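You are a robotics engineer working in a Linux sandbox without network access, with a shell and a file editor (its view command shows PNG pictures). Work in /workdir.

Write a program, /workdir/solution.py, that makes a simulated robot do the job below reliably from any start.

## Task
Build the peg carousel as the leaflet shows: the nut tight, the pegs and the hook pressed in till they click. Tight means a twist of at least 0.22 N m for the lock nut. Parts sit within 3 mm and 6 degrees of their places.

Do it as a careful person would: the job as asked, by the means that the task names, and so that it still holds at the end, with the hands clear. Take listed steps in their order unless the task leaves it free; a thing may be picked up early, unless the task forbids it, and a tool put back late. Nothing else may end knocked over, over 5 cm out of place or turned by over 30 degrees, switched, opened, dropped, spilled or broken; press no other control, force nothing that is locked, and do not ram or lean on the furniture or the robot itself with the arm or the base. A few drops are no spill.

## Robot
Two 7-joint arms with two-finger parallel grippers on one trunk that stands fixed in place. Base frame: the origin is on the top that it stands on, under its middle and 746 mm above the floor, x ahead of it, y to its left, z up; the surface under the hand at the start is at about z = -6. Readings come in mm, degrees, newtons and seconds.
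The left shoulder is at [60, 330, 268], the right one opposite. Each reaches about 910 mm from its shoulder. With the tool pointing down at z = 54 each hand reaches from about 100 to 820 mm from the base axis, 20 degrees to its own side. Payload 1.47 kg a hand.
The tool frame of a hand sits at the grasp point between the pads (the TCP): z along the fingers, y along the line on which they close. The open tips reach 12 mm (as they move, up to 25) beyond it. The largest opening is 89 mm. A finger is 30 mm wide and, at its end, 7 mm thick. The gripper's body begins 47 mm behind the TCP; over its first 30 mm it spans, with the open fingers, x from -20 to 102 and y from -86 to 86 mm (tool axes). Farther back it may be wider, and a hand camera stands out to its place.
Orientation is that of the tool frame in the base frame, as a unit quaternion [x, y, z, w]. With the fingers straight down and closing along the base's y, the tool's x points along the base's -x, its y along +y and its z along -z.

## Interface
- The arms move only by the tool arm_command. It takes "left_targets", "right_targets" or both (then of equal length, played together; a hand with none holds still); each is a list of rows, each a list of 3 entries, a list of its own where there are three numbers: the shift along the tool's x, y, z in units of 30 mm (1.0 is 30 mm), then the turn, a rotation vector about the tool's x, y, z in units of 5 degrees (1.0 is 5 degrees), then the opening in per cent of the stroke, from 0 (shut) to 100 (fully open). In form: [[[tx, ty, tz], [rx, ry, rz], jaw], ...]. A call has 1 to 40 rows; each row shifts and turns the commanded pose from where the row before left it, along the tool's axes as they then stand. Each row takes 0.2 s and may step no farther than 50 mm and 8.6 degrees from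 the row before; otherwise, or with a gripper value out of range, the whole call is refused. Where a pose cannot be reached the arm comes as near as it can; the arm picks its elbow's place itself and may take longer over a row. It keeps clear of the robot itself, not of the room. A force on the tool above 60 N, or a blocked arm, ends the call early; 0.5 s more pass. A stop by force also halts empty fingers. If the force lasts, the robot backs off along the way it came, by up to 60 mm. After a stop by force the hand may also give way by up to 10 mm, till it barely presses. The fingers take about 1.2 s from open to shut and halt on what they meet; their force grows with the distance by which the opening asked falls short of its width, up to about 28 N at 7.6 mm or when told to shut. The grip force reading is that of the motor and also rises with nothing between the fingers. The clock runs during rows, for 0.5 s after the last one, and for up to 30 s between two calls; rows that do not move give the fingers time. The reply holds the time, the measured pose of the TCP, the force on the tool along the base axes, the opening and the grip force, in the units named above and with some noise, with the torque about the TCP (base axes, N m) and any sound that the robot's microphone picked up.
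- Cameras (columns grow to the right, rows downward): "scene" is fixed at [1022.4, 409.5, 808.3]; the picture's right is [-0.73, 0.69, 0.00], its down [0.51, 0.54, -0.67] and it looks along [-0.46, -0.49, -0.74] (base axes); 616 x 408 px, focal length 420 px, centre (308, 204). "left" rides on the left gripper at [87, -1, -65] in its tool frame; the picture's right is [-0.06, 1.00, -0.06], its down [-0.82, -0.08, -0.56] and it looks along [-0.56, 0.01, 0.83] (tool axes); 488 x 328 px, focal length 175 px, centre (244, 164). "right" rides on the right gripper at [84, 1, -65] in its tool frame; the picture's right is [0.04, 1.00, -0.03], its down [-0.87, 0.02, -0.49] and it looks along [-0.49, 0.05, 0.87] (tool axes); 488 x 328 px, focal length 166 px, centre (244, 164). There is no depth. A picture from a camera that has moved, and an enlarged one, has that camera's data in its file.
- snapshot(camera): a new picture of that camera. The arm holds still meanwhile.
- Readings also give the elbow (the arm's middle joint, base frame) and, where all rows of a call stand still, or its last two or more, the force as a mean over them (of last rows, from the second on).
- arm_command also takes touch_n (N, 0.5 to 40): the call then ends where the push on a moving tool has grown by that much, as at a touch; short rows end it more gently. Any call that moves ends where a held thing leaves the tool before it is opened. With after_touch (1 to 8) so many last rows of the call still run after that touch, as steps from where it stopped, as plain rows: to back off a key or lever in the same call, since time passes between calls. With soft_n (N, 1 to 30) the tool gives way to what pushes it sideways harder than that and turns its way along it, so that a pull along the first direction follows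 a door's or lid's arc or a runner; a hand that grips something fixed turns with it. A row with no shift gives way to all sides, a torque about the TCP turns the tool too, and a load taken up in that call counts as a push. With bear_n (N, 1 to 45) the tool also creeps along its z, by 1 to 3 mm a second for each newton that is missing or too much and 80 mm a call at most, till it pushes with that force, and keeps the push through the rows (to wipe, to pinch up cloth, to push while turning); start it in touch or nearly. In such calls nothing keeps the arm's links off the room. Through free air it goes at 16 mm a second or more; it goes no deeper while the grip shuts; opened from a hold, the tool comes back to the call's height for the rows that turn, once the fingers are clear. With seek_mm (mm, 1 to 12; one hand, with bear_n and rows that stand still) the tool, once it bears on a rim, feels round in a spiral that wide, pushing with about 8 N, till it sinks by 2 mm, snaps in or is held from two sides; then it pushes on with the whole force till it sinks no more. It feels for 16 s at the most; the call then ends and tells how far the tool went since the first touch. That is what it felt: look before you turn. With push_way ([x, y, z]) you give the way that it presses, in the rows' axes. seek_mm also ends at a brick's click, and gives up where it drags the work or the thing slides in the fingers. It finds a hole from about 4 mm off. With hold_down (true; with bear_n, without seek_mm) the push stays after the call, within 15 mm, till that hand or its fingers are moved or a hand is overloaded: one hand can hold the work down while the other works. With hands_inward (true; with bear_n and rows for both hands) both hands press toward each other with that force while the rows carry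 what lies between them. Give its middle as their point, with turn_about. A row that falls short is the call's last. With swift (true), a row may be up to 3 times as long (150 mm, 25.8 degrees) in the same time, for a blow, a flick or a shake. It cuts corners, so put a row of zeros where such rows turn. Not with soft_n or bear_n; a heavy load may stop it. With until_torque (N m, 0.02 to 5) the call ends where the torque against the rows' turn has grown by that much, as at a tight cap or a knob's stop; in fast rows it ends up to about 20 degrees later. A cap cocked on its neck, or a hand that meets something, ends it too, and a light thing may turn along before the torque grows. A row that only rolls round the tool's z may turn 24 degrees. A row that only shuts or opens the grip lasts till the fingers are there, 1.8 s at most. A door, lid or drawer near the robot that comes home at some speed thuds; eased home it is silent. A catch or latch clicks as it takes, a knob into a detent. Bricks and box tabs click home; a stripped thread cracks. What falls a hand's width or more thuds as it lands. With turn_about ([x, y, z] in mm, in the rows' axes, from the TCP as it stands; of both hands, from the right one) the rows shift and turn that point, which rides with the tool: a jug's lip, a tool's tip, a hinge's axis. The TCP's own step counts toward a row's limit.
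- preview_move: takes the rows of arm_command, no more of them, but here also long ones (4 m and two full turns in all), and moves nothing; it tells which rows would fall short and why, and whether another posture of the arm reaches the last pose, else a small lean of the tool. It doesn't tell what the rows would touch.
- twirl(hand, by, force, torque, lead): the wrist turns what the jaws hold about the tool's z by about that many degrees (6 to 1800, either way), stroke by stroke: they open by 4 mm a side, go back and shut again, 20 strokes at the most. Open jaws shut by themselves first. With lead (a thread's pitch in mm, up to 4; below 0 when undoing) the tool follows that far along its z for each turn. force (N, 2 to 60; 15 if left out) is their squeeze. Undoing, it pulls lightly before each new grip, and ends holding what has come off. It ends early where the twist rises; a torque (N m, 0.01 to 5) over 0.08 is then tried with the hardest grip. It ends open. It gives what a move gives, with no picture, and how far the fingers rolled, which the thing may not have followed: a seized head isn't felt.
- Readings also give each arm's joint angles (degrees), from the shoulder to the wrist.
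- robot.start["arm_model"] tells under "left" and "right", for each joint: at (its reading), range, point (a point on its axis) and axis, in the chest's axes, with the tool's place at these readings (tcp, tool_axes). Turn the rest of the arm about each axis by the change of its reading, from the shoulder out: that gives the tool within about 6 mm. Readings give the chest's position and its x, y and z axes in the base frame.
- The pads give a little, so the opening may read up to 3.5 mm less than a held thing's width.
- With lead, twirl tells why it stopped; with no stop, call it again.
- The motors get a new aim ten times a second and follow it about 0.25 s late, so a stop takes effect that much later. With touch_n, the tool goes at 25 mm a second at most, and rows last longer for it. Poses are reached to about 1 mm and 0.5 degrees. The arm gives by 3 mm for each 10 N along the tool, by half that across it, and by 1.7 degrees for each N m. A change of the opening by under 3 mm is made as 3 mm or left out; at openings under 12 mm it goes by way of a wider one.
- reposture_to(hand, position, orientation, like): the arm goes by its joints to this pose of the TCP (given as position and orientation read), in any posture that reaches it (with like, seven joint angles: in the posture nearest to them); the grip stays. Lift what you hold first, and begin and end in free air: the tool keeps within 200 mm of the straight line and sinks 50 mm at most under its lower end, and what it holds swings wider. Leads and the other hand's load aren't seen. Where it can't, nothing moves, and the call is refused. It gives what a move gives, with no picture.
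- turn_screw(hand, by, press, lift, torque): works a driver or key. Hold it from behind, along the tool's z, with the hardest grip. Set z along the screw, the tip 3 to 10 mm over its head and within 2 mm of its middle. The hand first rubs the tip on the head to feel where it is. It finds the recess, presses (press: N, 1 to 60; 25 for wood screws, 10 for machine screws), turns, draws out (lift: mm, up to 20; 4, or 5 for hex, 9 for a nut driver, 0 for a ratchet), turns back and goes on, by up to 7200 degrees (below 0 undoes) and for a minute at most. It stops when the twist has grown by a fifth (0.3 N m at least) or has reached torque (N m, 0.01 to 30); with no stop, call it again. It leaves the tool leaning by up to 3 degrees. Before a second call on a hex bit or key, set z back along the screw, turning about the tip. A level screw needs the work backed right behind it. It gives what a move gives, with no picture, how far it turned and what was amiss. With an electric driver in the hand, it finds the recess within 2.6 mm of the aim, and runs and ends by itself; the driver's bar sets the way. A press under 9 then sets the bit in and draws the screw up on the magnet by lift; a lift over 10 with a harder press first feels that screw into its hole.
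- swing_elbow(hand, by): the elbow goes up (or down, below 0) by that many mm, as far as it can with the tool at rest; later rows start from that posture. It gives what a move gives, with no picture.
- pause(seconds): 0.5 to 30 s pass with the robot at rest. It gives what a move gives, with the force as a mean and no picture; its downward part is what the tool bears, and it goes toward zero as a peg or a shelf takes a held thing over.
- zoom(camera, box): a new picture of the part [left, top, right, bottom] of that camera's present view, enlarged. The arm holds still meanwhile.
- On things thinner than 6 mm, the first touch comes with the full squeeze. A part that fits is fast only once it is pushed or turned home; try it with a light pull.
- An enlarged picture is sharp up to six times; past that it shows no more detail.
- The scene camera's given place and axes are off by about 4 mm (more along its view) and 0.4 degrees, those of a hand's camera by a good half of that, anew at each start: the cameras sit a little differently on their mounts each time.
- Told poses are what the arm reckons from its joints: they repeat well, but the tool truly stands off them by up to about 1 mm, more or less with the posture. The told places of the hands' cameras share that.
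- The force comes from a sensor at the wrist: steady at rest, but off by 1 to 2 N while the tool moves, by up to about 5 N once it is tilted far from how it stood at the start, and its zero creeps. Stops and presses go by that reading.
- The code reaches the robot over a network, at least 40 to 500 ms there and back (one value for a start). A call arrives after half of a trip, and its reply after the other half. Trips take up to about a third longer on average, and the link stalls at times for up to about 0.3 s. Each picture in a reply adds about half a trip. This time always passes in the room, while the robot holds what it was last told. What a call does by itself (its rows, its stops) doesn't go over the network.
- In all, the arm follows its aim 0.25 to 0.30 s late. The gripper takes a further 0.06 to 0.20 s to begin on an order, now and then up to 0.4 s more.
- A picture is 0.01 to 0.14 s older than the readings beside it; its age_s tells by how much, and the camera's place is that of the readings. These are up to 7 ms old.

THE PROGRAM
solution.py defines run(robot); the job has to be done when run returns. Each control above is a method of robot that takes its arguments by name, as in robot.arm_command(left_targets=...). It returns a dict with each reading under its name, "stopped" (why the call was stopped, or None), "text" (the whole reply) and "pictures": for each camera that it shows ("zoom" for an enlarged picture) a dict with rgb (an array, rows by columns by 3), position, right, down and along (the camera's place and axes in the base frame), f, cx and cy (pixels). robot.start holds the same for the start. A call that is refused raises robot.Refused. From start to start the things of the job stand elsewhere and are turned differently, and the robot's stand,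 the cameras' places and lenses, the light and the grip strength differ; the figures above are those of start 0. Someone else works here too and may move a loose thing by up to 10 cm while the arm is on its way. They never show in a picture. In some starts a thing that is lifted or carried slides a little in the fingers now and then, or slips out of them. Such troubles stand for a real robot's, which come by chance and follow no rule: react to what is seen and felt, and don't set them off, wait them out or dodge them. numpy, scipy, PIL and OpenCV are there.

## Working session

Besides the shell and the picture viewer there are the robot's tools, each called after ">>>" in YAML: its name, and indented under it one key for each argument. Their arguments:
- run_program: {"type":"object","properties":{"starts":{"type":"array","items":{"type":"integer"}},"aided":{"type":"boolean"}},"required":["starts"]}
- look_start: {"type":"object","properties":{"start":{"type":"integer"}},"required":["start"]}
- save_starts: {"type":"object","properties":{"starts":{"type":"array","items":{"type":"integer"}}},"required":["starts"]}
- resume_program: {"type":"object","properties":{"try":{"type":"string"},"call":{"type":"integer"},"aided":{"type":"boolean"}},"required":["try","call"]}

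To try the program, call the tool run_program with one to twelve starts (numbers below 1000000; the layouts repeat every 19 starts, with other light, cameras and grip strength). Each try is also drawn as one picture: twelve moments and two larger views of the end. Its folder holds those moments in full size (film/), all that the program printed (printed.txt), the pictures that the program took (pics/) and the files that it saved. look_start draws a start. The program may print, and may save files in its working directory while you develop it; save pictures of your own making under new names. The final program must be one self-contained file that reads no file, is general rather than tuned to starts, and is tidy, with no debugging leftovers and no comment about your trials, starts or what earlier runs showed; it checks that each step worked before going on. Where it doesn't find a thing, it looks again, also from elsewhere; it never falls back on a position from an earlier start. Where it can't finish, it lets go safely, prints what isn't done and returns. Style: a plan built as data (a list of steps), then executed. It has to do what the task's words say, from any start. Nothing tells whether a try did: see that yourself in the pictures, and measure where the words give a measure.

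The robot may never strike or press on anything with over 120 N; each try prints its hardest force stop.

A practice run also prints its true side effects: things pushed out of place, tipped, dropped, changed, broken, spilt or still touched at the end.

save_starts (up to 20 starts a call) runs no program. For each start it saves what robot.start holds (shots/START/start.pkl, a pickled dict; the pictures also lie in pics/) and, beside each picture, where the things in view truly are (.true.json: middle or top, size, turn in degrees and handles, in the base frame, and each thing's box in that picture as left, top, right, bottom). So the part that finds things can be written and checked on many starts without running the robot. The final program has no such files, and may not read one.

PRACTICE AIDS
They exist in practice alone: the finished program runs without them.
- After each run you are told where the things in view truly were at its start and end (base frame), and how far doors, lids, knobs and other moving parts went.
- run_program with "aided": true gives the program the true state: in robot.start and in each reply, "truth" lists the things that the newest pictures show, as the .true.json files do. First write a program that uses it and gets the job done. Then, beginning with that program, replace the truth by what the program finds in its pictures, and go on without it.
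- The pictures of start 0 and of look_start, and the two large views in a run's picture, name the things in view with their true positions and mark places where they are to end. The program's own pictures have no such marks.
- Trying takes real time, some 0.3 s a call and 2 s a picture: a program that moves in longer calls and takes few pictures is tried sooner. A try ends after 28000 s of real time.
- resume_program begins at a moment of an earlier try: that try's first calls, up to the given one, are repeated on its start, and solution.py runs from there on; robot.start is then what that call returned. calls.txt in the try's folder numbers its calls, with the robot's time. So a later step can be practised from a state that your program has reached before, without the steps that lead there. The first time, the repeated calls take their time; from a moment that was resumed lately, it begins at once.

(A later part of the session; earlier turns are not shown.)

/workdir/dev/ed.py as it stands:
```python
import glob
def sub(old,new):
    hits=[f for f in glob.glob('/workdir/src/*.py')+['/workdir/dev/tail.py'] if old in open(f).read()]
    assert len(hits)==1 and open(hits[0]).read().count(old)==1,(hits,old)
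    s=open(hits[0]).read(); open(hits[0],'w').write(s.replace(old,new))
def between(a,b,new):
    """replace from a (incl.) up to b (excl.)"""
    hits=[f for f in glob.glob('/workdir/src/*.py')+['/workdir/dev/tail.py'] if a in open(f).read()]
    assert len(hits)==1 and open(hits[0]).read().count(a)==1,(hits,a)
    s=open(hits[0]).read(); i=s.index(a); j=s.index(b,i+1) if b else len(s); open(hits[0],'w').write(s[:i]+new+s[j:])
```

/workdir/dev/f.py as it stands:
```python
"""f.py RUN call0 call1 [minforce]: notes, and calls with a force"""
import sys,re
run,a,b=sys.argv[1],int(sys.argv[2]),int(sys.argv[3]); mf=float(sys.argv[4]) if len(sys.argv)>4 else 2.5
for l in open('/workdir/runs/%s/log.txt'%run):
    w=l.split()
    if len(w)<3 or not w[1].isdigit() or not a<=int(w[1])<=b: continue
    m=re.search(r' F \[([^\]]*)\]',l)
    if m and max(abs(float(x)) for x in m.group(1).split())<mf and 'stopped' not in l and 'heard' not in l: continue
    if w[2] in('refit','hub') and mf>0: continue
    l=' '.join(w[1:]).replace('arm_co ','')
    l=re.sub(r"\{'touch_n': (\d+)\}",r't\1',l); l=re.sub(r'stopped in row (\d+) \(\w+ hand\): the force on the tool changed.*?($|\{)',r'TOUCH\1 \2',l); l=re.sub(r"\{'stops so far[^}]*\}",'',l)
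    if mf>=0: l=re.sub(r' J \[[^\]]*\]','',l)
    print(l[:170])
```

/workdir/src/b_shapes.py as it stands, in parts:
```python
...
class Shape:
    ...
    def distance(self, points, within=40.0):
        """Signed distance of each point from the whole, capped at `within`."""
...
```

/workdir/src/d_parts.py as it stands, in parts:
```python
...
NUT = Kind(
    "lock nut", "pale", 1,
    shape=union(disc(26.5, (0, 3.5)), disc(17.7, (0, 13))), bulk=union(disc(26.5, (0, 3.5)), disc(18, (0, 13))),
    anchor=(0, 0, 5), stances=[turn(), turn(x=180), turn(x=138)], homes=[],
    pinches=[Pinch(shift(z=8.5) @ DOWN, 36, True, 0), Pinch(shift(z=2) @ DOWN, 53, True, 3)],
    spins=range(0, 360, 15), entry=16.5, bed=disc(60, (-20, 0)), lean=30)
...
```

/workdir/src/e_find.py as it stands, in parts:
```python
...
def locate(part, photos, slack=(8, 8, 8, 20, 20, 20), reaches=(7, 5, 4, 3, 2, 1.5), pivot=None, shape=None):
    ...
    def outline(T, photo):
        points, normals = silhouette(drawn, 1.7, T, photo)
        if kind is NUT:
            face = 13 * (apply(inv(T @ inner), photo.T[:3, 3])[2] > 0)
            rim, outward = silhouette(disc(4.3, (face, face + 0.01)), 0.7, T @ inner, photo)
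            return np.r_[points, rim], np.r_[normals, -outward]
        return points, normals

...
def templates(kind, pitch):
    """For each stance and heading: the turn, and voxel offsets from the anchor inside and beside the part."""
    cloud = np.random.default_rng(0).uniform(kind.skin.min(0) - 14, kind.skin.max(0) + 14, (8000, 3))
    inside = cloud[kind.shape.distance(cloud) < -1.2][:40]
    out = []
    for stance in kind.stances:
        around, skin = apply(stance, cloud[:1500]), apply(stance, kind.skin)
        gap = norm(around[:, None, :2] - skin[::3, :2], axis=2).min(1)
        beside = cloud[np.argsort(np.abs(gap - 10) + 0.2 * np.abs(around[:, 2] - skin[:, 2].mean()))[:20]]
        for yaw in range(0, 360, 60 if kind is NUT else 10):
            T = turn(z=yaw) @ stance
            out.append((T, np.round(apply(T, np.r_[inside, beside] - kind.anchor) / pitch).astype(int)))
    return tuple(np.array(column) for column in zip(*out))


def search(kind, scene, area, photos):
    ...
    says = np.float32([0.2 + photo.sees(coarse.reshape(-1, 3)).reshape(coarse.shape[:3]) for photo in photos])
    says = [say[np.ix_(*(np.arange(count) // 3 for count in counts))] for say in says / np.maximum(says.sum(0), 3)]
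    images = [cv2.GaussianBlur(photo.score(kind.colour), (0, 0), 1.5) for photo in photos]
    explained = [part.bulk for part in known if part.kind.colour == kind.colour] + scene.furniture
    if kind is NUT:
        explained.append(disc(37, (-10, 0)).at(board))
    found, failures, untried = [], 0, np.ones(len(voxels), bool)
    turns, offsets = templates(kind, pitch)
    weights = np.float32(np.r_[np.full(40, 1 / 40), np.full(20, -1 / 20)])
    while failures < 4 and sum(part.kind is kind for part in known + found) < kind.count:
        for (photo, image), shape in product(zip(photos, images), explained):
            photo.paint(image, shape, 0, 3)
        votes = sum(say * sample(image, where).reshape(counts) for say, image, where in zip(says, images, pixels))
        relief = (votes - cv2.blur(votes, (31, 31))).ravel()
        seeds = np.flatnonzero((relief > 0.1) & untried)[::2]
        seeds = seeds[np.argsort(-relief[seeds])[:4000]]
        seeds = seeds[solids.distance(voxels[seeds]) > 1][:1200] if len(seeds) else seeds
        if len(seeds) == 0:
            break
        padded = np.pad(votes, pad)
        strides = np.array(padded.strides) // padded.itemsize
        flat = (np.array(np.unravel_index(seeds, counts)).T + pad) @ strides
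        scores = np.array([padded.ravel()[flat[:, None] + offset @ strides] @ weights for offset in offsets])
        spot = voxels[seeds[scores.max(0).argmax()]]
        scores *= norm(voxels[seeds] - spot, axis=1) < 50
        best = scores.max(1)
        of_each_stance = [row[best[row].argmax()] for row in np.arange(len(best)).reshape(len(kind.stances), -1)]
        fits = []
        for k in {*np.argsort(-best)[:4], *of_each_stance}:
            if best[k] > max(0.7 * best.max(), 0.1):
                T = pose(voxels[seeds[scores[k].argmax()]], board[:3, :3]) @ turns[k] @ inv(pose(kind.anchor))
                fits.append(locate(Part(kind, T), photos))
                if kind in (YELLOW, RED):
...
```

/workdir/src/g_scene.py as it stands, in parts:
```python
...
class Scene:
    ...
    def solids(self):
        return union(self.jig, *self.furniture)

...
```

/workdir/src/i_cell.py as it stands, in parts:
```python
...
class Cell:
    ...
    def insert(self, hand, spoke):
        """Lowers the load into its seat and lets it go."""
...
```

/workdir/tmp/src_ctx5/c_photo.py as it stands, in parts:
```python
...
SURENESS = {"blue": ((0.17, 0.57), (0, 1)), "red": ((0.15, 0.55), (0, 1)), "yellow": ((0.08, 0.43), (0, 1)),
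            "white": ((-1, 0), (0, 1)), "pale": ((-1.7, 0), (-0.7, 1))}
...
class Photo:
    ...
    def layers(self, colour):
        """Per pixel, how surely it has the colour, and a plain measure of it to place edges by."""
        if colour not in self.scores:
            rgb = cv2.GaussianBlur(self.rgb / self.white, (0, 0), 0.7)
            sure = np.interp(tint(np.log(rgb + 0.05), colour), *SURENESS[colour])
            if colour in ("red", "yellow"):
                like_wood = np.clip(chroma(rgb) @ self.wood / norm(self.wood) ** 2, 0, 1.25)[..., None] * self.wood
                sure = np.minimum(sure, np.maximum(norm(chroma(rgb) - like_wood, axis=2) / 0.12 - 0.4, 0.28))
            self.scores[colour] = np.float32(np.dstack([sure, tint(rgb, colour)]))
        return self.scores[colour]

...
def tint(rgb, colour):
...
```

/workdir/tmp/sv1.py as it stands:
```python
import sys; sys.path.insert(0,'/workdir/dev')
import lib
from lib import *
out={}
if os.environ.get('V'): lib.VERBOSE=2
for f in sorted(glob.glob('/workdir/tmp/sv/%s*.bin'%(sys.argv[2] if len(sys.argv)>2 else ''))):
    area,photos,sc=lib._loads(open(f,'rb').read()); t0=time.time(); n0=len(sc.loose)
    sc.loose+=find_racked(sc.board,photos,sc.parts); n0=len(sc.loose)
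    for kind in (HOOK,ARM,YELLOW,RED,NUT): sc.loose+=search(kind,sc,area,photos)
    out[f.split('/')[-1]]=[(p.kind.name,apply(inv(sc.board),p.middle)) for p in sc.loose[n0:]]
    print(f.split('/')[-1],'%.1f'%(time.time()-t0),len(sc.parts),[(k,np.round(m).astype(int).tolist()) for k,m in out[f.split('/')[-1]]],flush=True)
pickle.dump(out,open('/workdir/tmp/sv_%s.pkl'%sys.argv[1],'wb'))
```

View /workdir/tmp/a.png

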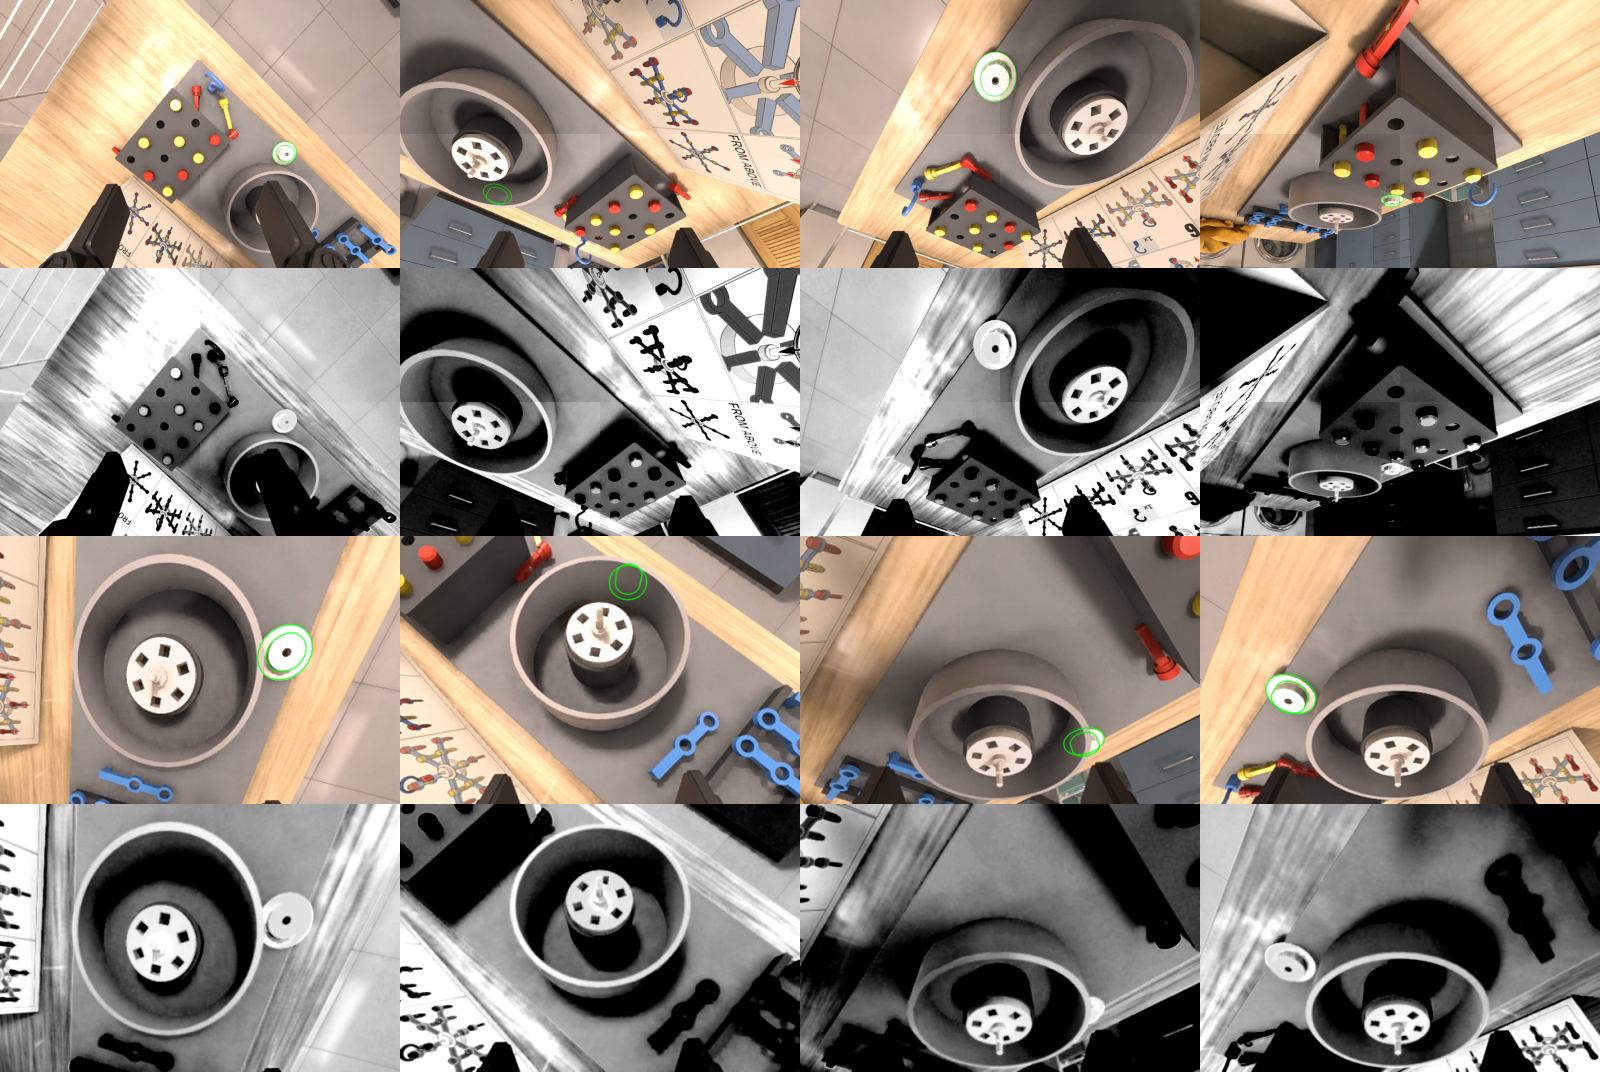

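```bash
cd /workdir; export OMP_NUM_THREADS=1 OPENBLAS_NUM_THREADS=1
python - <<'E'
import sys; sys.path.insert(0,'/workdir/dev')
from ed import *
sub('''        for yaw in range(0, 360, 60 if kind is NUT else 10):
''','''        if kind is NUT:
            beside[:7] = (0, 0, 13 * (stance[2, 2] > 0))   # the mouth of its bore
        for yaw in range(0, 360, 60 if kind is NUT else 10):
''')
sub('''        seeds = np.flatnonzero((relief > 0.1) & untried)[::2]
        seeds = seeds[np.argsort(-relief[seeds])[:4000]]
        seeds = seeds[solids.distance(voxels[seeds]) > 1][:1200] if len(seeds) else seeds
''','''        seeds = np.flatnonzero((relief > 0.1) & untried)[::2]
        seeds = seeds[np.argsort(-relief[seeds])[:3 * most]]
        seeds = seeds[solids.distance(voxels[seeds]) > 1][:most] if len(seeds) else seeds
''')
sub('''    weights = np.float32(np.r_[np.full(40, 1 / 40), np.full(20, -1 / 20)])
''','''    weights, most = np.float32(np.r_[np.full(40, 1 / 40), np.full(20, -1 / 20)]), 50000 if kind is NUT else 1500
''')
E
V=1 python tmp/sv1.py x 020_start40 | cut -c1-200 | grep -E "nut|bin" | head -80
```

```text
try lock nut 0.68 [402. 149.  44.] 5 0.08 395
try lock nut 0.61 [405. 119.  44.] 4 0.11 390
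try lock nut 0.61 [402.  41.  44.] 5 0.37 355
try lock nut 0.56 [ 387. -175.  -67.] 5 0.08 407
020_start40_000.bin 9.8 16 [('hook', [269, -110, -18]), ('yellow peg', [209, -91, -51]), ('red peg', [170, -46, -51]), ('red peg', [317, 134, -53]), ('red peg', [274, -66, -51])]
try lock nut 0.45 [   8. -163.   44.] 5 0.12 335
try lock nut 0.41 [-109. -142.   44.] 5 0.14 446
try lock nut 0.39 [-208. -193.   44.] 5 0.07 436
try lock nut 0.39 [-403. -190.   44.] 6 0.29 362
020_start40_004.bin 7.3 19 [('arm', [-269, -116, -46]), ('arm', [-153, 19, -54])]
try lock nut 0.48 [  43. -122.  -46.] 2 0.82 336
020_start40_006.bin 1.6 20 [('lock nut', [48, -117, -53])]
try lock nut 0.46 [341. -95. -58.] 2 0.14 394
try lock nut 0.42 [332. -95. -31.] 5 0.12 413
try lock nut 0.38 [344.   7. -10.] 4 0.16 217
try lock nut 0.34 [341. -68. -67.] 3 0.12 293
020_start40_015.bin 1.0 19 []
try lock nut 0.48 [302. 175.  44.] 6 0.24 304
try lock nut 0.45 [356.  58. -49.] 3 0.22 324
try lock nut 0.46 [341.  49.  -7.] 4 0.22 332
try lock nut 0.42 [248. 163.  23.] 5 0.25 241
020_start40_021.bin 1.1 19 []
try lock nut 0.69 [402. 158.  44.] 5 0.11 436
try lock nut 0.65 [402. 128.  44.] 4 0.11 392
try lock nut 0.58 [402.  41.  44.] 5 0.16 297
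try lock nut 0.57 [ 402. -175.  -67.] 4 0.1 592
020_start40_035.bin 5.7 19 []
try lock nut 0.51 [  11. -169.   44.] 5 0.12 343
try lock nut 0.45 [-298. -175.   44.] 5 0.25 395
try lock nut 0.43 [-400. -190.   44.] 6 0.31 334
try lock nut 0.42 [-208. -190.   44.] 5 0.09 453
020_start40_042.bin 5.8 19 []
try lock nut 0.55 [  43. -119.  -46.] 4 0.86 271
020_start40_099.bin 2.3 20 [('lock nut', [48, -117, -53])]
try lock nut 0.49 [341. -95. -52.] 6 0.15 369
try lock nut 0.43 [332. -95. -28.] 5 0.17 476
try lock nut 0.38 [344.   7. -10.] 4 0.08 202
try lock nut 0.36 [272. -95.  44.] 6 0.2 154
020_start40_108.bin 1.1 19 []
try lock nut 0.49 [299. 175.  44.] 6 0.22 271
try lock nut 0.45 [356.  58. -46.] 2 0.22 309
try lock nut 0.45 [341.  58.  -4.] 4 0.24 319
try lock nut 0.43 [323. 166.  26.] 4 0.17 308
020_start40_114.bin 1.1 19 []
try lock nut 0.67 [402. 155.  44.] 5 0.1 394
try lock nut 0.63 [402. 128.  44.] 4 0.1 394
try lock nut 0.56 [402.  41.  44.] 5 0.15 295
try lock nut 0.57 [ 402. -175.  -67.] 1 0.1 600
020_start40_128.bin 7.3 19 []
try lock nut 0.5 [  8. -94.  44.] 6 0.28 299
try lock nut 0.44 [-169. -154.   44.] 5 0.19 412
try lock nut 0.42 [-142.   26.   44.] 5 0.13 451
try lock nut 0.4 [ -19. -166.   44.] 6 0.06 172
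020_start40_129.bin 7.6 19 []
try lock nut 0.48 [  55. -113.  -16.] 5 0.16 252
try lock nut 0.47 [   4. -113.   44.] 6 0.14 319
try lock nut 0.44 [  31. -122.  -10.] 4 0.26 320
try lock nut 0.44 [  64. -113.   44.] 5 0.14 274
020_start40_133.bin 3.0 19 []
try lock nut 0.44 [ 341. -101.  -52.] 4 0.13 364
try lock nut 0.44 [332. -95. -28.] 5 0.11 403
try lock nut 0.39 [356. -83. -61.] 1 0.13 417
try lock nut 0.37 [344.   7. -10.] 4 0.09 219
020_start40_142.bin 1.0 19 []
020_start40_555.bin 1.9 20 [('hook', [89, -104, -52])]
020_start40_558.bin 1.8 20 []
```

```bash
cd /workdir; export OMP_NUM_THREADS=1 OPENBLAS_NUM_THREADS=1
python - <<'E'
import sys; sys.path.insert(0,'/workdir/dev')
from ed import *
sub('''np.pad(votes, pad)''','''np.pad(votes, pad, "edge")''')
E
V=1 python tmp/sv1.py x 020_start40 | cut -c1-200 | grep -E "nut|bin" | head -80; cat tmp/sv_old.txt | wc -l
```

```text
try lock nut 0.4 [147. 152. -64.] 1 0.13 528
try lock nut 0.36 [177. 149. -64.] 2 0.16 468
try lock nut 0.36 [294. 179.  11.] 5 0.14 433
try lock nut 0.35 [204. 146. -58.] 0 0.0 1
020_start40_000.bin 9.4 16 [('hook', [269, -110, -18]), ('yellow peg', [209, -91, -51]), ('red peg', [170, -46, -51]), ('red peg', [317, 134, -53]), ('red peg', [274, -66, -51])]
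try lock nut 0.31 [  23. -112.  -28.] 5 0.17 331
try lock nut 0.27 [  23. -100.    8.] 4 0.15 346
try lock nut 0.26 [  20. -115.  -55.] 2 0.14 477
try lock nut 0.26 [  -1. -109.  -19.] 4 0.14 408
020_start40_004.bin 6.7 19 [('arm', [-269, -116, -46]), ('arm', [-153, 19, -54])]
try lock nut 0.34 [ 91. -17.  35.] 5 0.29 192
try lock nut 0.31 [  40. -101.    8.] 4 0.16 415
try lock nut 0.36 [  46. -116.  -58.] 3 0.82 336
020_start40_006.bin 2.2 20 [('lock nut', [48, -117, -53])]
try lock nut 0.44 [356. -89. -70.] 0 0.0 1
try lock nut 0.35 [341. -14. -13.] 5 0.11 222
try lock nut 0.34 [356.   4. -22.] 5 0.13 256
try lock nut 0.32 [356. -26. -43.] 5 0.11 254
020_start40_015.bin 1.0 19 []
try lock nut 0.42 [248. 163.  23.] 5 0.25 241
try lock nut 0.42 [323. 166.  26.] 5 0.22 306
try lock nut 0.36 [356.  40.  -4.] 5 0.23 252
try lock nut 0.34 [353. 169. -61.] 4 0.08 434
020_start40_021.bin 1.1 19 []
try lock nut 0.39 [141. 152. -64.] 1 0.19 590
try lock nut 0.38 [  45. -118.  -58.] 3 0.88 407
020_start40_035.bin 5.0 20 [('lock nut', [48, -117, -52])]
try lock nut 0.33 [  23. -112.  -28.] 4 0.18 376
try lock nut 0.26 [ 23. -97.  11.] 5 0.11 313
try lock nut 0.26 [   2. -109.  -13.] 2 0.14 362
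try lock nut 0.25 [  23. -112.  -58.] 0 0.0 1
020_start40_042.bin 5.7 19 []
try lock nut 0.39 [  43. -119.  -46.] 3 0.85 272
020_start40_099.bin 2.2 20 [('lock nut', [48, -117, -53])]
try lock nut 0.42 [356. -89. -67.] 0 0.0 1
try lock nut 0.36 [341. -14. -13.] 5 0.08 197
try lock nut 0.33 [356. -23. -43.] 5 0.07 248
try lock nut 0.32 [356.  10. -22.] 5 0.15 257
020_start40_108.bin 1.1 19 []
try lock nut 0.41 [323. 163.  26.] 4 0.18 324
try lock nut 0.34 [239. 166.  32.] 5 0.25 230
try lock nut 0.33 [218. 145. -52.] 2 0.31 539
try lock nut 0.33 [242. 142. -61.] 3 0.19 440
020_start40_114.bin 1.4 19 []
try lock nut 0.38 [  45. -121.  -49.] 3 0.35 417
try lock nut 0.38 [147. 152. -64.] 0 0.0 1
try lock nut 0.38 [  57. -103.  -28.] 5 0.32 404
try lock nut 0.33 [180. 149. -64.] 0 0.0 1
020_start40_128.bin 7.7 19 []
try lock nut 0.31 [ 14. -97.  14.] 5 0.31 345
try lock nut 0.31 [  26. -106.  -13.] 4 0.25 306
try lock nut 0.29 [ -52. -190.   41.] 5 0.23 260
try lock nut 0.28 [-13.  92.   5.] 5 0.32 465
020_start40_129.bin 7.7 19 []
try lock nut 0.38 [  55. -113.  -16.] 4 0.16 252
try lock nut 0.35 [ 82. -65.  -1.] 4 0.23 466
try lock nut 0.34 [ 22. -95.   2.] 4 0.17 398
try lock nut 0.3 [ 97. -26.  -4.] 5 0.14 386
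020_start40_133.bin 3.0 19 []
try lock nut 0.39 [356. -89. -67.] 0 0.0 1
try lock nut 0.34 [341. -14. -13.] 5 0.09 229
try lock nut 0.32 [356.   4. -22.] 5 0.11 249
try lock nut 0.32 [329. -95. -28.] 4 0.11 375
020_start40_142.bin 1.1 19 []
020_start40_555.bin 1.9 20 [('hook', [89, -104, -52])]
020_start40_558.bin 1.8 20 []
101
```

```bash
cd /workdir; export OMP_NUM_THREADS=1 OPENBLAS_NUM_THREADS=1
python - <<'E'
import sys; sys.path.insert(0,'/workdir/dev')
from ed import *
sub('''            sure = np.interp(tint(np.log(rgb + 0.05), colour), *SURENESS[colour])
''','''            sure = np.interp(tint(np.log(rgb.clip(max=1 if colour == "pale" else 9) + 0.05), colour), *SURENESS[colour])
''')
sub('''        spot = voxels[seeds[scores.max(0).argmax()]]
''','''        if kind is NUT:
            scores *= np.where(solids.distance(voxels[seeds] - (0, 0, 14)) < 0, 1, 0.7)
        spot = voxels[seeds[scores.max(0).argmax()]]
''')
sub("while failures < 4 and","while failures < (8 if kind is NUT else 4) and")
E
V=1 python tmp/sv1.py x 020_start40 | cut -c1-200 | grep -E "nut|bin" | awk '/bin/{print n, last, $0; n=0; next}{n++; last=$0}'
```

```text
2 try lock nut 0.39 [  45. -115.  -58.] 4 0.86 410 020_start40_000.bin 8.7 17 [('hook', [269, -110, -18]), ('yellow peg', [209, -91, -51]), ('red peg', [170, -46, -51]), ('red peg', [317, 134, -53]), ('red peg', [274, -66, -51]), ('lock nut', [48, -11
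8 try lock nut 0.22 [-157.  104.  -46.] 4 0.17 581 020_start40_004.bin 8.8 19 [('arm', [-269, -116, -46]), ('arm', [-153, 19, -54])]
1 try lock nut 0.36 [  52. -113.  -58.] 2 0.86 334 020_start40_006.bin 1.7 20 [('lock nut', [48, -117, -53])]
8 try lock nut 0.21 [353. -50. -22.] 4 0.12 240 020_start40_015.bin 1.6 19 []
8 try lock nut 0.29 [191. 160. -70.] 0 0.0 1 020_start40_021.bin 2.0 19 []
1 try lock nut 0.5 [  48. -118.  -58.] 4 0.89 407 020_start40_035.bin 4.5 20 [('lock nut', [48, -117, -52])]
8 try lock nut 0.22 [ -55. -106.  -58.] 0 0.0 1 020_start40_042.bin 8.0 19 []
1 try lock nut 0.43 [  43. -119.  -46.] 2 0.86 272 020_start40_099.bin 2.3 20 [('lock nut', [48, -117, -53])]
8 try lock nut 0.21 [341. -68. -64.] 2 0.1 250 020_start40_108.bin 1.8 19 []
8 try lock nut 0.29 [275. 196. -64.] 0 0.0 1 020_start40_114.bin 2.2 19 []
1 try lock nut 0.51 [  48. -118.  -58.] 4 0.89 366 020_start40_128.bin 6.2 20 [('lock nut', [48, -117, -52])]
8 try lock nut 0.23 [-109.  -76.  -58.] 0 0.0 1 020_start40_129.bin 9.4 19 []
8 try lock nut 0.27 [ 88. -35.   5.] 5 0.12 348 020_start40_133.bin 4.4 19 []
8 try lock nut 0.21 [233. -68. -46.] 4 0.16 494 020_start40_142.bin 1.8 19 []
0 try lock nut 0.21 [233. -68. -46.] 4 0.16 494 020_start40_555.bin 1.9 20 [('hook', [89, -104, -52])]
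0 try lock nut 0.21 [233. -68. -46.] 4 0.16 494 020_start40_558.bin 1.7 20 []
```

```bash
cd /workdir; export OMP_NUM_THREADS=1 OPENBLAS_NUM_THREADS=1
(python tmp/sv1.py new > tmp/sv_new.txt 2>&1 &)
for s in 40 41 42 43 44 47 48 50 51 53 55; do echo "== $s"; awk '/STEP 36/{p=1} p' runs/020_start$s/log.txt | grep -E "take|TROUBLE|handover|lowered|pressed|sought|try hook" | cut -c1-170; done
```

```text
== 40
2533 1321     try hook 0.86 [116.1 -94.0 -46.0] 6 0.88 844
2534 1321   TROUBLE set the hook on: the hook is no longer where it was seen
2588 1346   TROUBLE set the hook on: the hook had to be raked out first
2595 1350   take hook [93.6 -86.2 -51.3] left cost 0.45 w 18 34 tilt 4.85 2 3
2611 1360   handover [-160.0 -90.0 20.0] [0.09 -0.34 -0.94] [-0.45 0.82 -0.34] 0.57
2651 1384   lowered 0.28 [0.06 0.08] [0.80 1.20 1.90]
2656 1388   ==== STEP 38 take the hands away t 2289.00
2658 1389   TROUBLE The carousel is built.
== 41
2001  887     try hook 0.89 [154.0 -103.0 -49.0] 5 0.89 941
2001  887   TROUBLE set the hook on: the hook is no longer where it was seen
2008  891   take hook [176.6 -117.9 -52.1] left cost 1.68 w 18 34 tilt 12.94 2 1
2024  900   handover [-160.0 0.00 70.0] [0.65 0.11 -0.75] [-0.33 0.93 -0.15] 0.57
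2065  924   lowered 1.77 [0.48 0.02] [0.50 0.80 0.90]
2084  939   pressed 16 [-0.32 0.12 1.31] [array([ 0.3, -0.3, -0.4]), array([0.4, 0.2, 0.8])]
2087  940   pressed 28 [-1.02 0.62 -0.09] [array([ 0.4, -0.3, -0.4]), array([0. , 0.2, 0.9])]
2091  942   ==== STEP 38 take the hands away t 1472.20
2093  943   TROUBLE The carousel is built.
== 42
1890  832   take hook [310.6 -97.2 -52.2] left cost 3.48 w 46 62 tilt 6.08 2 1
1905  838   handover [-160.0 -90.0 20.0] [-0.24 -0.67 -0.70] [0.36 0.62 -0.70] 2.20
1910  840   TROUBLE set the hook on: the left arm was stopped: stopped (left hand): the held thing left the tool; the commanded pose is now the measured one
1911  841   TROUBLE set the hook on: the hook slipped out of the fingers
1927  853     try hook 0.37 [22.0 -134.0 -52.0] 4 0.16 294
1927  853     try hook 0.34 [49.0 -134.0 -46.0] 6 0.89 339
1935  857   take hook [20.7 -137.1 -52.5] left cost 3.82 w 18 26 tilt 39.25 2 3
1952  866   handover [-160.0 -90.0 70.0] [-0.00 -0.57 -0.82] [-0.00 1.00 -0.09] 0.57
1999  893   lowered 2.65 [0.27 0.62] [-0.10 -0.40 1.30]
2004  894   sought 2.15 [0.35 0.71]
2042  908   pressed 16 [0.37 0.24 2.07] [array([ 1.1, -0.8, -0.6]), array([-0.5, -0.3,  1. ])]
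2046  909   pressed 28 [-0.23 -0.36 0.87] [array([ 1. , -0.8, -0.5]), array([-0.3,  0.1,  0.9])]
2050  911   ==== STEP 38 take the hands away t 1562.80
2052  912   TROUBLE The carousel is built.
== 43
2266  846     try hook 0.90 [-152.1 -17.2 -49.0] 6 0.89 936
2266  846   TROUBLE set the hook on: the hook is no longer where it was seen
2275  850   take hook [-157.3 9.93 -52.2] right cost 5.81 w 18 26 tilt 30.00 2 1
2295  859   handover [-160.0 -90.0 70.0] [-0.18 0.89 -0.42] [-0.18 -0.89 -0.42] 0.67
2347  883   lowered 1.31 [0.42 0.44] [0.20 0.40 1.70]
2372  897   pressed 16 [0.14 -0.15 0.49] [array([ 0.8, -0.4, -0.9]), array([-0.8, -0.7,  1.8])]
2376  899   ==== STEP 38 take the hands away t 1760.80
2378  900   TROUBLE The carousel is built.
== 44
2625 1097   take hook [318.3 -102.7 -54.7] left cost 3.22 w 18 26 tilt 22.26 2 1
2641 1106   handover [-160.0 -90.0 20.0] [0.43 -0.21 -0.88] [-0.11 0.95 -0.28] 0.57
2657 1115   TROUBLE set the hook on: the hook slipped out of the fingers
2677 1128     try hook 0.38 [-134.0 -113.0 -40.0] 5 0.22 435
2677 1128     try hook 0.27 [-131.0 -98.0 -13.0] 7 0.22 394
2677 1128     try hook 0.21 [-26.0 -131.0 38.0] 7 0.03 309
2677 1128     try hook 0.19 [-77.0 -125.0 -1.00] 6 0.14 362
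2729 1166     try hook 0.05 [141.0 -205.0 -52.0] 0 0.00 1
2729 1166     try hook 0.05 [93.0 -193.0 -52.0] 0 0.00 1
2729 1166     try hook 0.05 [81.0 -130.0 -10.0] 0 0.00 1
2729 1166     try hook 0.04 [0.00 -91.0 44.0] 0 0.00 1
2755 1188     try hook 0.70 [-151.0 -115.0 -52.0] 4 0.89 913
2763 1192   take hook [-173.1 -134.4 -55.5] right cost 2.27 w 18 34 tilt 17.06 2 1
2777 1198   handover [160.0 0.00 70.0] [0.63 0.58 -0.51] [-0.04 -0.86 -0.51] 0.57
2824 1222   lowered 2.72 [-0.05 -0.22] [0.20 0.10 -0.40]
2829 1223   sought 1.10 [0.23 -0.34]
2837 1228   ==== STEP 38 take the hands away t 2291.70
2838 1229   TROUBLE The carousel is built.
== 47
1785  894   take hook [312.0 -135.3 -56.2] left cost 0.47 w 18 34 tilt 3.23 2 1
1799  900   handover [-160.0 0.00 70.0] [-0.28 -0.49 -0.82] [-0.28 0.95 -0.15] 0.57
1840  923   lowered 10.07 [0.41 -0.03] [-0.90 0.70 -0.40]
1850  924   sought 2.45 [0.20 0.22]
1874  930   ==== STEP 38 take the hands away t 1371.50
1876  931   TROUBLE The carousel is built.
== 48
1797  869     try hook 0.86 [-116.2 -112.0 -52.0] 5 0.90 951
1797  869   TROUBLE set the hook on: the hook is no longer where it was seen
1804  873   take hook [-131.2 -88.3 -52.5] right cost 4.39 w 18 34 tilt 20.74 2 1
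1822  882   handover [-160.0 0.00 70.0] [-0.27 0.62 -0.73] [0.66 -0.16 -0.73] 0.57
1859  902   lowered 1.77 [0.12 -0.07] [0.10 0.20 1.70]
1877  915   pressed 16 [-0.04 0.63 0.57] [array([-0.8,  0.4,  0.7]), array([ 1. , -3.6,  0.2])]
1881  917   ==== STEP 38 take the hands away t 1390.40
1883  918   TROUBLE The carousel is built.
== 50
2298  890     try hook 0.81 [-106.3 -100.0 -49.0] 4 0.90 901
2298  890   TROUBLE set the hook on: the hook is no longer where it was seen
2306  894   take hook [-110.7 -72.8 -52.4] right cost 4.79 w 18 34 tilt 20.56 2 1
2324  901   handover [160.0 -90.0 70.0] [0.17 0.35 -0.92] [0.64 -0.65 -0.41] 0.57
2378  927   lowered 2.55 [0.21 -0.66] [-0.30 0.30 0.40]
2383  928   sought 1.52 [0.67 -0.82]
2415  945   pressed 16 [-0.36 0.45 0.84] [array([-0.1,  0.4, -0.4]), array([-0.6,  0.2,  1.1])]
2420  947   ==== STEP 38 take the hands away t 1903.80
2421  948   TROUBLE The carousel is built.
== 51
1992  828   take hook [246.0 -128.0 -54.7] left cost 3.40 w 46 62 tilt 7.93 2 1
2007  834   handover [-160.0 -90.0 20.0] [-0.41 -0.69 -0.60] [0.27 0.75 -0.60] 2.20
2047  857   lowered 2.84 [0.27 0.16] [0.30 -0.90 0.20]
2051  858   sought 2.14 [1.22 0.48]
2070  864   ==== STEP 38 take the hands away t 1363.70
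2073  865   TROUBLE The carousel is built.
== 53
1568  751   take hook [276.6 -133.2 -55.1] left cost 2.46 w 18 34 tilt 17.82 2 1
1586  760   handover [160.0 -90.0 20.0] [-0.28 -0.95 -0.15] [-0.28 0.49 -0.82] 0.57
1637  783   lowered 1.77 [-0.07 0.31] [-0.30 -0.20 1.20]
1662  797   pressed 16 [0.40 -0.17 0.74] [array([-2.7, -0.3,  1.1]), array([0.1, 0.4, 1.5])]
1667  799   ==== STEP 38 take the hands away t 1258.50
1668  800   TROUBLE The carousel is built.
== 55
2084  979     try hook 0.83 [122.4 -91.0 -49.0] 5 0.87 891
2084  979   TROUBLE set the hook on: the hook is no longer where it was seen
2092  983   take hook [121.1 -119.9 -53.1] left cost 3.43 w 46 62 tilt 8.95 2 1
2107  992   TROUBLE set the hook on: the fingers shut to 0 mm on the hook, not 46 mm
2120  999   take hook [110.7 -124.1 -53.8] left cost 7.15 w 46 62 tilt 5.42 2 1
2136 1008   TROUBLE set the hook on: the fingers shut to 6 mm on the hook, not 46 mm
2148 1014   take hook [90.2 -128.4 -55.8] left cost 4.63 w 46 62 tilt 15.30 2 1
2164 1023   handover [-160.0 -90.0 70.0] [0.52 -0.71 -0.47] [-0.21 0.86 -0.47] 2.20
2207 1049   lowered -0.13 [0.41 0.43] [0.60 0.80 1.70]
2214 1053   ==== STEP 38 take the hands away t 1657.70
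2216 1054   TROUBLE The carousel is built.
```

```bash
cd /workdir; for s in 40 41 43 48 50 55; do echo "== $s"; grep -m1 -E "take hook" runs/020_start$s/log.txt | cut -c1-150; done; n=$(grep -m1 -E "take hook" runs/020_start41/log.txt | awk '{print $2}'); python dev/f.py 020_start41 $n $((n+16)) 0 | cut -c1-190; grep -n -B3 -A3 "refit hook" runs/020_start41/log.txt | grep "refit hook" | cut -c1-150
```

```text
== 40
2050 1110   take hook [269.9 -110.0 -17.5] left cost 0.73 w 6 22 tilt 0.26 2 1
== 41
1602  711   take hook [259.7 -123.6 -18.1] left cost 0.92 w 6 22 tilt 0.15 2 1
== 43
1210  444   take hook [287.9 -118.8 -18.1] left cost 0.88 w 6 22 tilt 0.79 2 1
== 48
 916  418   take hook [286.7 -114.0 -17.9] left cost 0.80 w 6 22 tilt 0.05 2 1
== 50
1218  440   take hook [269.8 -110.2 -18.3] left cost 0.77 w 6 22 tilt 0.22 2 1
== 55
1336  595   take hook [258.4 -114.8 -17.5] left cost 0.78 w 6 22 tilt 0.16 2 1
711 refit hook 0.92 433 [0.10 0.51 -0.29 0.32 -0.15 2.10] #298
711 take hook [259.7 -123.6 -18.1] left cost 0.92 w 6 22 tilt 0.15 2 1
712 repost l 0 [573.7 227.7 140.0] F [0.70 -0.10 -0.20] Tz 0.00 w 88.80
713 l 1 [573.6 227.8 140.0] F [0.80 -0.20 -0.50] Tz 0.00 w 22.30
714 refit hook 0.98 158 [0.75 -0.47 0.00 0.00 -0.00 -0.43] #299
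715 l 2 t5 [574.0 227.4 69.2] F [0.70 -0.30 -0.10] Tz 0.00 w 22.30
716 l 1 [574.0 227.2 69.2] F [0.80 -0.10 -0.20] Tz 0.00 w 6.50
717 l 2 t14 [573.6 227.7 139.9] F [0.80 0.20 -0.60] Tz 0.00 w 6.50
718 split [10.6 15.7 0.70 112.2 -0.30 52.1 10.8] [4.12 71.0 4.80 35.3 34.3 113.4 137.5] [574.0 227.6 140.4] [612.2 164.2 111.6] [599.5 117.9 108.4]
719 repost l 0 [612.1 163.9 111.8] F [0.40 0.00 -0.30] Tz -0.02 w 6.50
720 repost l 0 [599.1 117.9 108.7] F [0.90 0.80 -0.40] Tz 0.00 w 6.50
721 l 2 t3 [599.5 118.1 48.8] F [0.80 0.50 0.40] Tz 0.00 w 6.50 TOUCH2 
722 l 1 [599.5 118.1 48.7] F [0.70 0.60 -0.30] Tz 0.00 w 22.10
723 l 2 t14 [598.7 118.1 108.4] F [0.40 0.40 -0.50] Tz 0.00 w 22.10
723 TROUBLE set in red peg 6: a hook lay in the way of the red peg
724 l 1 [598.6 117.9 108.5] F [0.60 0.50 -0.30] Tz 0.00 w 88.80
725 l 2 [598.7 117.9 154.6] F [0.70 0.40 0.30] Tz -0.03 w 88.80
726 repost l 0 [557.3 142.5 154.2] F [1.00 0.20 -0.40] Tz 0.04 w 88.80
727 l 1 [556.8 142.3 137.9] F [1.10 0.60 0.30] Tz 0.06 w 88.80
976:1602  711     refit hook 0.92 433 [0.10 0.51 -0.29 0.32 -0.15 2.10] #298
980:1606  714     refit hook 0.98 158 [0.75 -0.47 0.00 0.00 -0.00 -0.43] #299
1203:1989  879     refit hook 0.05 447 [1.84 0.33 -1.68 -2.57 -5.62 -3.28] #353
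1215:2007  891     refit hook 0.92 438 [-0.09 -0.41 0.28 -0.28 -0.28 1.83] #355
1219:2012  894     refit hook 0.91 220 [0.14 -0.00 0.30 0.04 0.20 -0.02] #356
1232:2037  907     refit hook 0.85 347 [0.00 -0.37 -0.21 0.86 -0.38 -3.07] #357
1243:2057  919     refit hook 0.85 252 [-0.04 -0.21 -0.91 -0.05 0.40 0.11] #358
1258:2069  928     refit hook 0.92 373 [0.02 -0.41 2.03 0.12 0.04 0.64] #365
```

```bash
cd /workdir; python dev/f.py 020_start44 1097 1118 0 | cut -c1-170; python dev/f.py 020_start42 832 842 0 | cut -c1-170;  cat dev/mock.py
```

```text
1097 refit hook 0.92 445 [0.14 -0.67 -0.08 0.03 0.04 -1.69] #436
1097 take hook [318.3 -102.7 -54.7] left cost 3.22 w 18 26 tilt 22.26 2 1
1098 repost l 0 [717.3 164.0 104.8] F [0.30 -1.00 -0.80] Tz -0.03 w 88.90
1099 l 1 [717.3 164.2 104.5] F [0.30 -0.90 -0.70] Tz -0.03 w 25.50
1100 refit hook 0.92 216 [0.17 -0.24 0.73 0.03 0.09 0.02] #437
1101 l 2 t5 [702.9 141.2 39.8] F [0.20 -0.30 -0.80] Tz -0.01 w 25.50
1102 l 1 t5 [704.6 142.2 39.4] F [0.70 -0.60 -0.70] Tz -0.04 w 25.50
1103 l 1 t5 [703.6 141.4 40.4] F [0.20 -0.60 -0.90] Tz -0.02 w 25.50
1104 l 1 t5 [703.0 142.7 39.3] F [0.20 -0.50 -1.20] Tz -0.02 w 25.50
1105 l 1 [703.0 142.4 39.5] F [0.30 -0.70 -0.90] Tz -0.03 w 18.00
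1106 l 2 t14 [703.5 142.5 109.1] F [0.20 -0.40 -1.00] Tz -0.02 w 18.00
1106 handover [-160.0 -90.0 20.0] [0.43 -0.21 -0.88] [-0.11 0.95 -0.28] 0.57
1107 l 2 [703.5 142.4 154.9] F [0.10 -0.40 -1.40] Tz -0.01 w 18.00
1108 split [8.50 58.7 1.00 40.7 19.6 90.0 116.3] [55.9 56.9 -2.86 52.4 -15.0 46.4 -16.8] [703.5 142.9 154.9] [681.4 -61.7 135.1] [553.6 -294.7 156.0]
1109 split [8.50 58.7 1.00 40.7 19.6 90.0 116.3] [32.2 57.8 -0.93 46.6 2.32 68.2 49.7] [703.5 142.9 154.9] [701.7 45.1 138.9] [681.4 -61.7 135.1]
1110 repost l 0 [701.6 44.1 138.4] F [0.20 -0.80 -0.70] Tz -0.01 w 17.60
1111 repost l 0 [681.9 -62.5 135.7] F [0.10 -0.10 -0.50] Tz 0.01 w 17.60
1112 split [31.7 58.3 0.30 45.5 1.20 68.8 50.0] [55.9 56.9 -2.86 52.4 -15.0 46.4 -16.8] [681.9 -62.0 135.7] [634.9 -178.1 142.3] [553.6 -294.7 156.0]
1113 repost l 0 [634.1 -179.2 143.3] F [-0.30 -0.30 -0.50] Tz 0.03 w 17.60
1114 repost l 0 [553.5 -294.6 156.0] F [0.50 -0.30 -0.70] Tz 0.02 w 17.60
1115 l 2 [554.3 -295.6 85.5] F [0.30 0.10 -0.70] Tz 0.00 w 0.00 stopped in row 2 (left hand): the held thing left the tool; the commanded pose is now the measured one
1115 TROUBLE set the hook on: the hook slipped out of the fingers
1116 l 2 [554.0 -295.7 156.4] F [0.50 -0.10 -0.80] Tz 0.02 w 0.00
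1117 repost l 0 [565.7 181.7 329.1] F [0.10 -0.50 -1.10] Tz -0.01 w 0.00
832 refit hook 0.89 451 [0.29 -0.36 -0.06 -0.28 -0.26 -1.72] #350
832 take hook [310.6 -97.2 -52.2] left cost 3.48 w 46 62 tilt 6.08 2 1
833 repost l 0 [576.6 255.3 98.9] F [0.60 -0.90 -0.50] Tz 0.00 w 88.80
834 l 1 [576.7 255.2 98.8] F [0.60 -0.90 -0.50] Tz 0.00 w 62.00
835 refit hook 0.92 210 [-0.27 -0.06 0.52 -0.02 0.26 0.02] #351
836 l 2 t5 [570.3 254.5 29.5] F [0.90 -0.90 -0.30] Tz 0.01 w 62.00
837 l 1 [570.1 254.7 29.8] F [1.00 -1.00 -0.10] Tz 0.00 w 47.50
838 l 2 t14 [570.2 254.7 98.9] F [0.80 -1.10 -0.60] Tz -0.01 w 47.50
838 handover [-160.0 -90.0 20.0] [-0.24 -0.67 -0.70] [0.36 0.62 -0.70] 2.20
839 l 2 [570.0 255.2 152.5] F [0.50 -0.90 -0.80] Tz 0.00 w 47.50
840 repost l 0 [628.5 -10.4 145.4] F [-0.10 -4.00 -2.50] Tz -0.05 w 22.40 stopped (left hand): the held thing left the tool; the commanded pose is now the measured one
840 TROUBLE set the hook on: the left arm was stopped: stopped (left hand): the held thing left the tool; the commanded pose is now the measured one
841 l 1 [632.6 -3.40 154.4] F [0.70 -0.90 -0.50] Tz -0.03 w 0.00
841 TROUBLE set the hook on: the hook slipped out of the fingers
842 repost l 0 [552.4 243.5 323.0] F [0.90 -1.00 -0.50] Tz -0.09 w 0.00
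"""kinematic mock: perception always agrees, no contacts"""
import lib
from lib import *
class Mock:
    class Refused(Exception): pass
    def __init__(s,c): s.c=c; s.n=0; c.link.robot=s
    def out(s,**k): s.n+=1; return dict(s.c.link.readings,**{'stopped':None,'heard':None,**k})
    def hand(s,side): return s.c.hands[side=='right']
    def set(s,h,T,Q=None):
        if Q is None:
            Q,ok=h.chain.solve(T); Q=Q[0]
        s.c.link.readings.update({h.side+'_position':T[:3,3],h.side+'_orientation':Rotation.from_matrix(T[:3,:3]).as_quat(),h.side+'_joint angles':np.degrees(Q)})
    def arm_command(s,left_targets=None,right_targets=None,**k):
        h=s.c.hands[left_targets is None]; T=read_pose(s.c.link.readings,h.side); rows=left_targets or right_targets
        assert len(rows)<=40
        for t,r,j in rows: T=T@twist(np.r_[np.array(t)*30,np.array(r)*5]); assert 0<=j<=100
        s.set(h,T); w=h.side+'_gripper_width'
        if j>0: s.c.link.readings[w]=j*.888
        elif not h.load: s.c.link.readings[w]=getattr(h,'want',0)
        return s.out(heard='snap' if k.get('touch_n',0)>20 else None)
    def reposture_to(s,hand,position,orientation,like):
        s.set(s.hand(hand),pose(position,Rotation.from_quat(orientation).as_matrix()),np.radians(like)); return s.out()
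    def pause(s,**k): return s.out()
_g=Hand.grasp
def grasp(self,part,pinch,*a): self.want=pinch.width; _g(self,part,pinch,*a); self.want=0
Hand.grasp=grasp
Hand.photograph=lambda self,*a,**k: self.view(self.pose)
Scene.refit=lambda self,part,*a,**k: part.T
Scene.inspect=lambda *a: None
Cell.survey=lambda *a: None
_r=Cell.rake
def rake(self,part,hand,way,reach):
    _p=Cell.put_down; Cell.put_down=lambda *a: None
    try: _r(self,part,hand,way,reach)
    finally: Cell.put_down=_p
    d=(way[4]-way[3])[:3,3]; part.T=pose(d*(1-5/norm(d)))@part.T
Cell.rake=rake
def tighten(self): self.planner.screwing(); self.scene.built[NUT,0].T=self.scene.hub@shift(z=NUT_HOME); self.stand_clear()
PLAN[:]=[Step(p.name,tighten) if p.action is Cell.tighten else p for p in PLAN]
def latest(st,step=3):
    rs=[r for r in sorted(glob.glob('/workdir/runs/*_start*/states.bin')) if int(r.split('_start')[1].split('/')[0])%19==st and any(x[0]==step for x in records(r))]
    return rs[-1].split('/')[-2] if rs else None
if __name__=='__main__':
  for a in sys.argv[1:] or map(str,range(19)):
    run=a if '_' in a else latest(int(a))
    if not run: continue
    c=state(run,3) if '_' in a else fresh(int(a)); m=Mock(c); c.expected=20
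    if a=='6': q=max((q for q in c.scene.loose if q.kind is RED and not q.racked),key=lambda q:q.middle[1]); q.T=c.scene.board@shift(242,-42,-50)@turn(z=202)@turn(y=87)
    out=[]; t0=time.time(); lib.print=lambda t: out.append(t.replace('set in ','').replace('the ','').replace(' peg',''))
    if os.environ.get('V'): lib.VERBOSE=1; lib.print=print
    for step in PLAN[3:]:
        b=lib._dumps((c,c.link.readings),False)
        try: ok=attempt(c,step)
        except KeyError: continue
        if not ok:
            kind=step.arguments[0] if step.arguments else None; c0=lib._loads(b,c.link)[0]
            out.append('FAIL '+str([apply(inv(c.scene.board),q.middle).round().tolist() for q in c0.scene.loose if q.kind is kind])); open('/workdir/tmp/fail%s_%d.bin'%(a,PLAN.index(step)),'wb').write(b)
            if sum('FAIL' in o for o in out)>2: break
    print(run,'%.0fs'%(time.time()-t0),m.n,' | '.join(dict.fromkeys(out)),flush=True)
```

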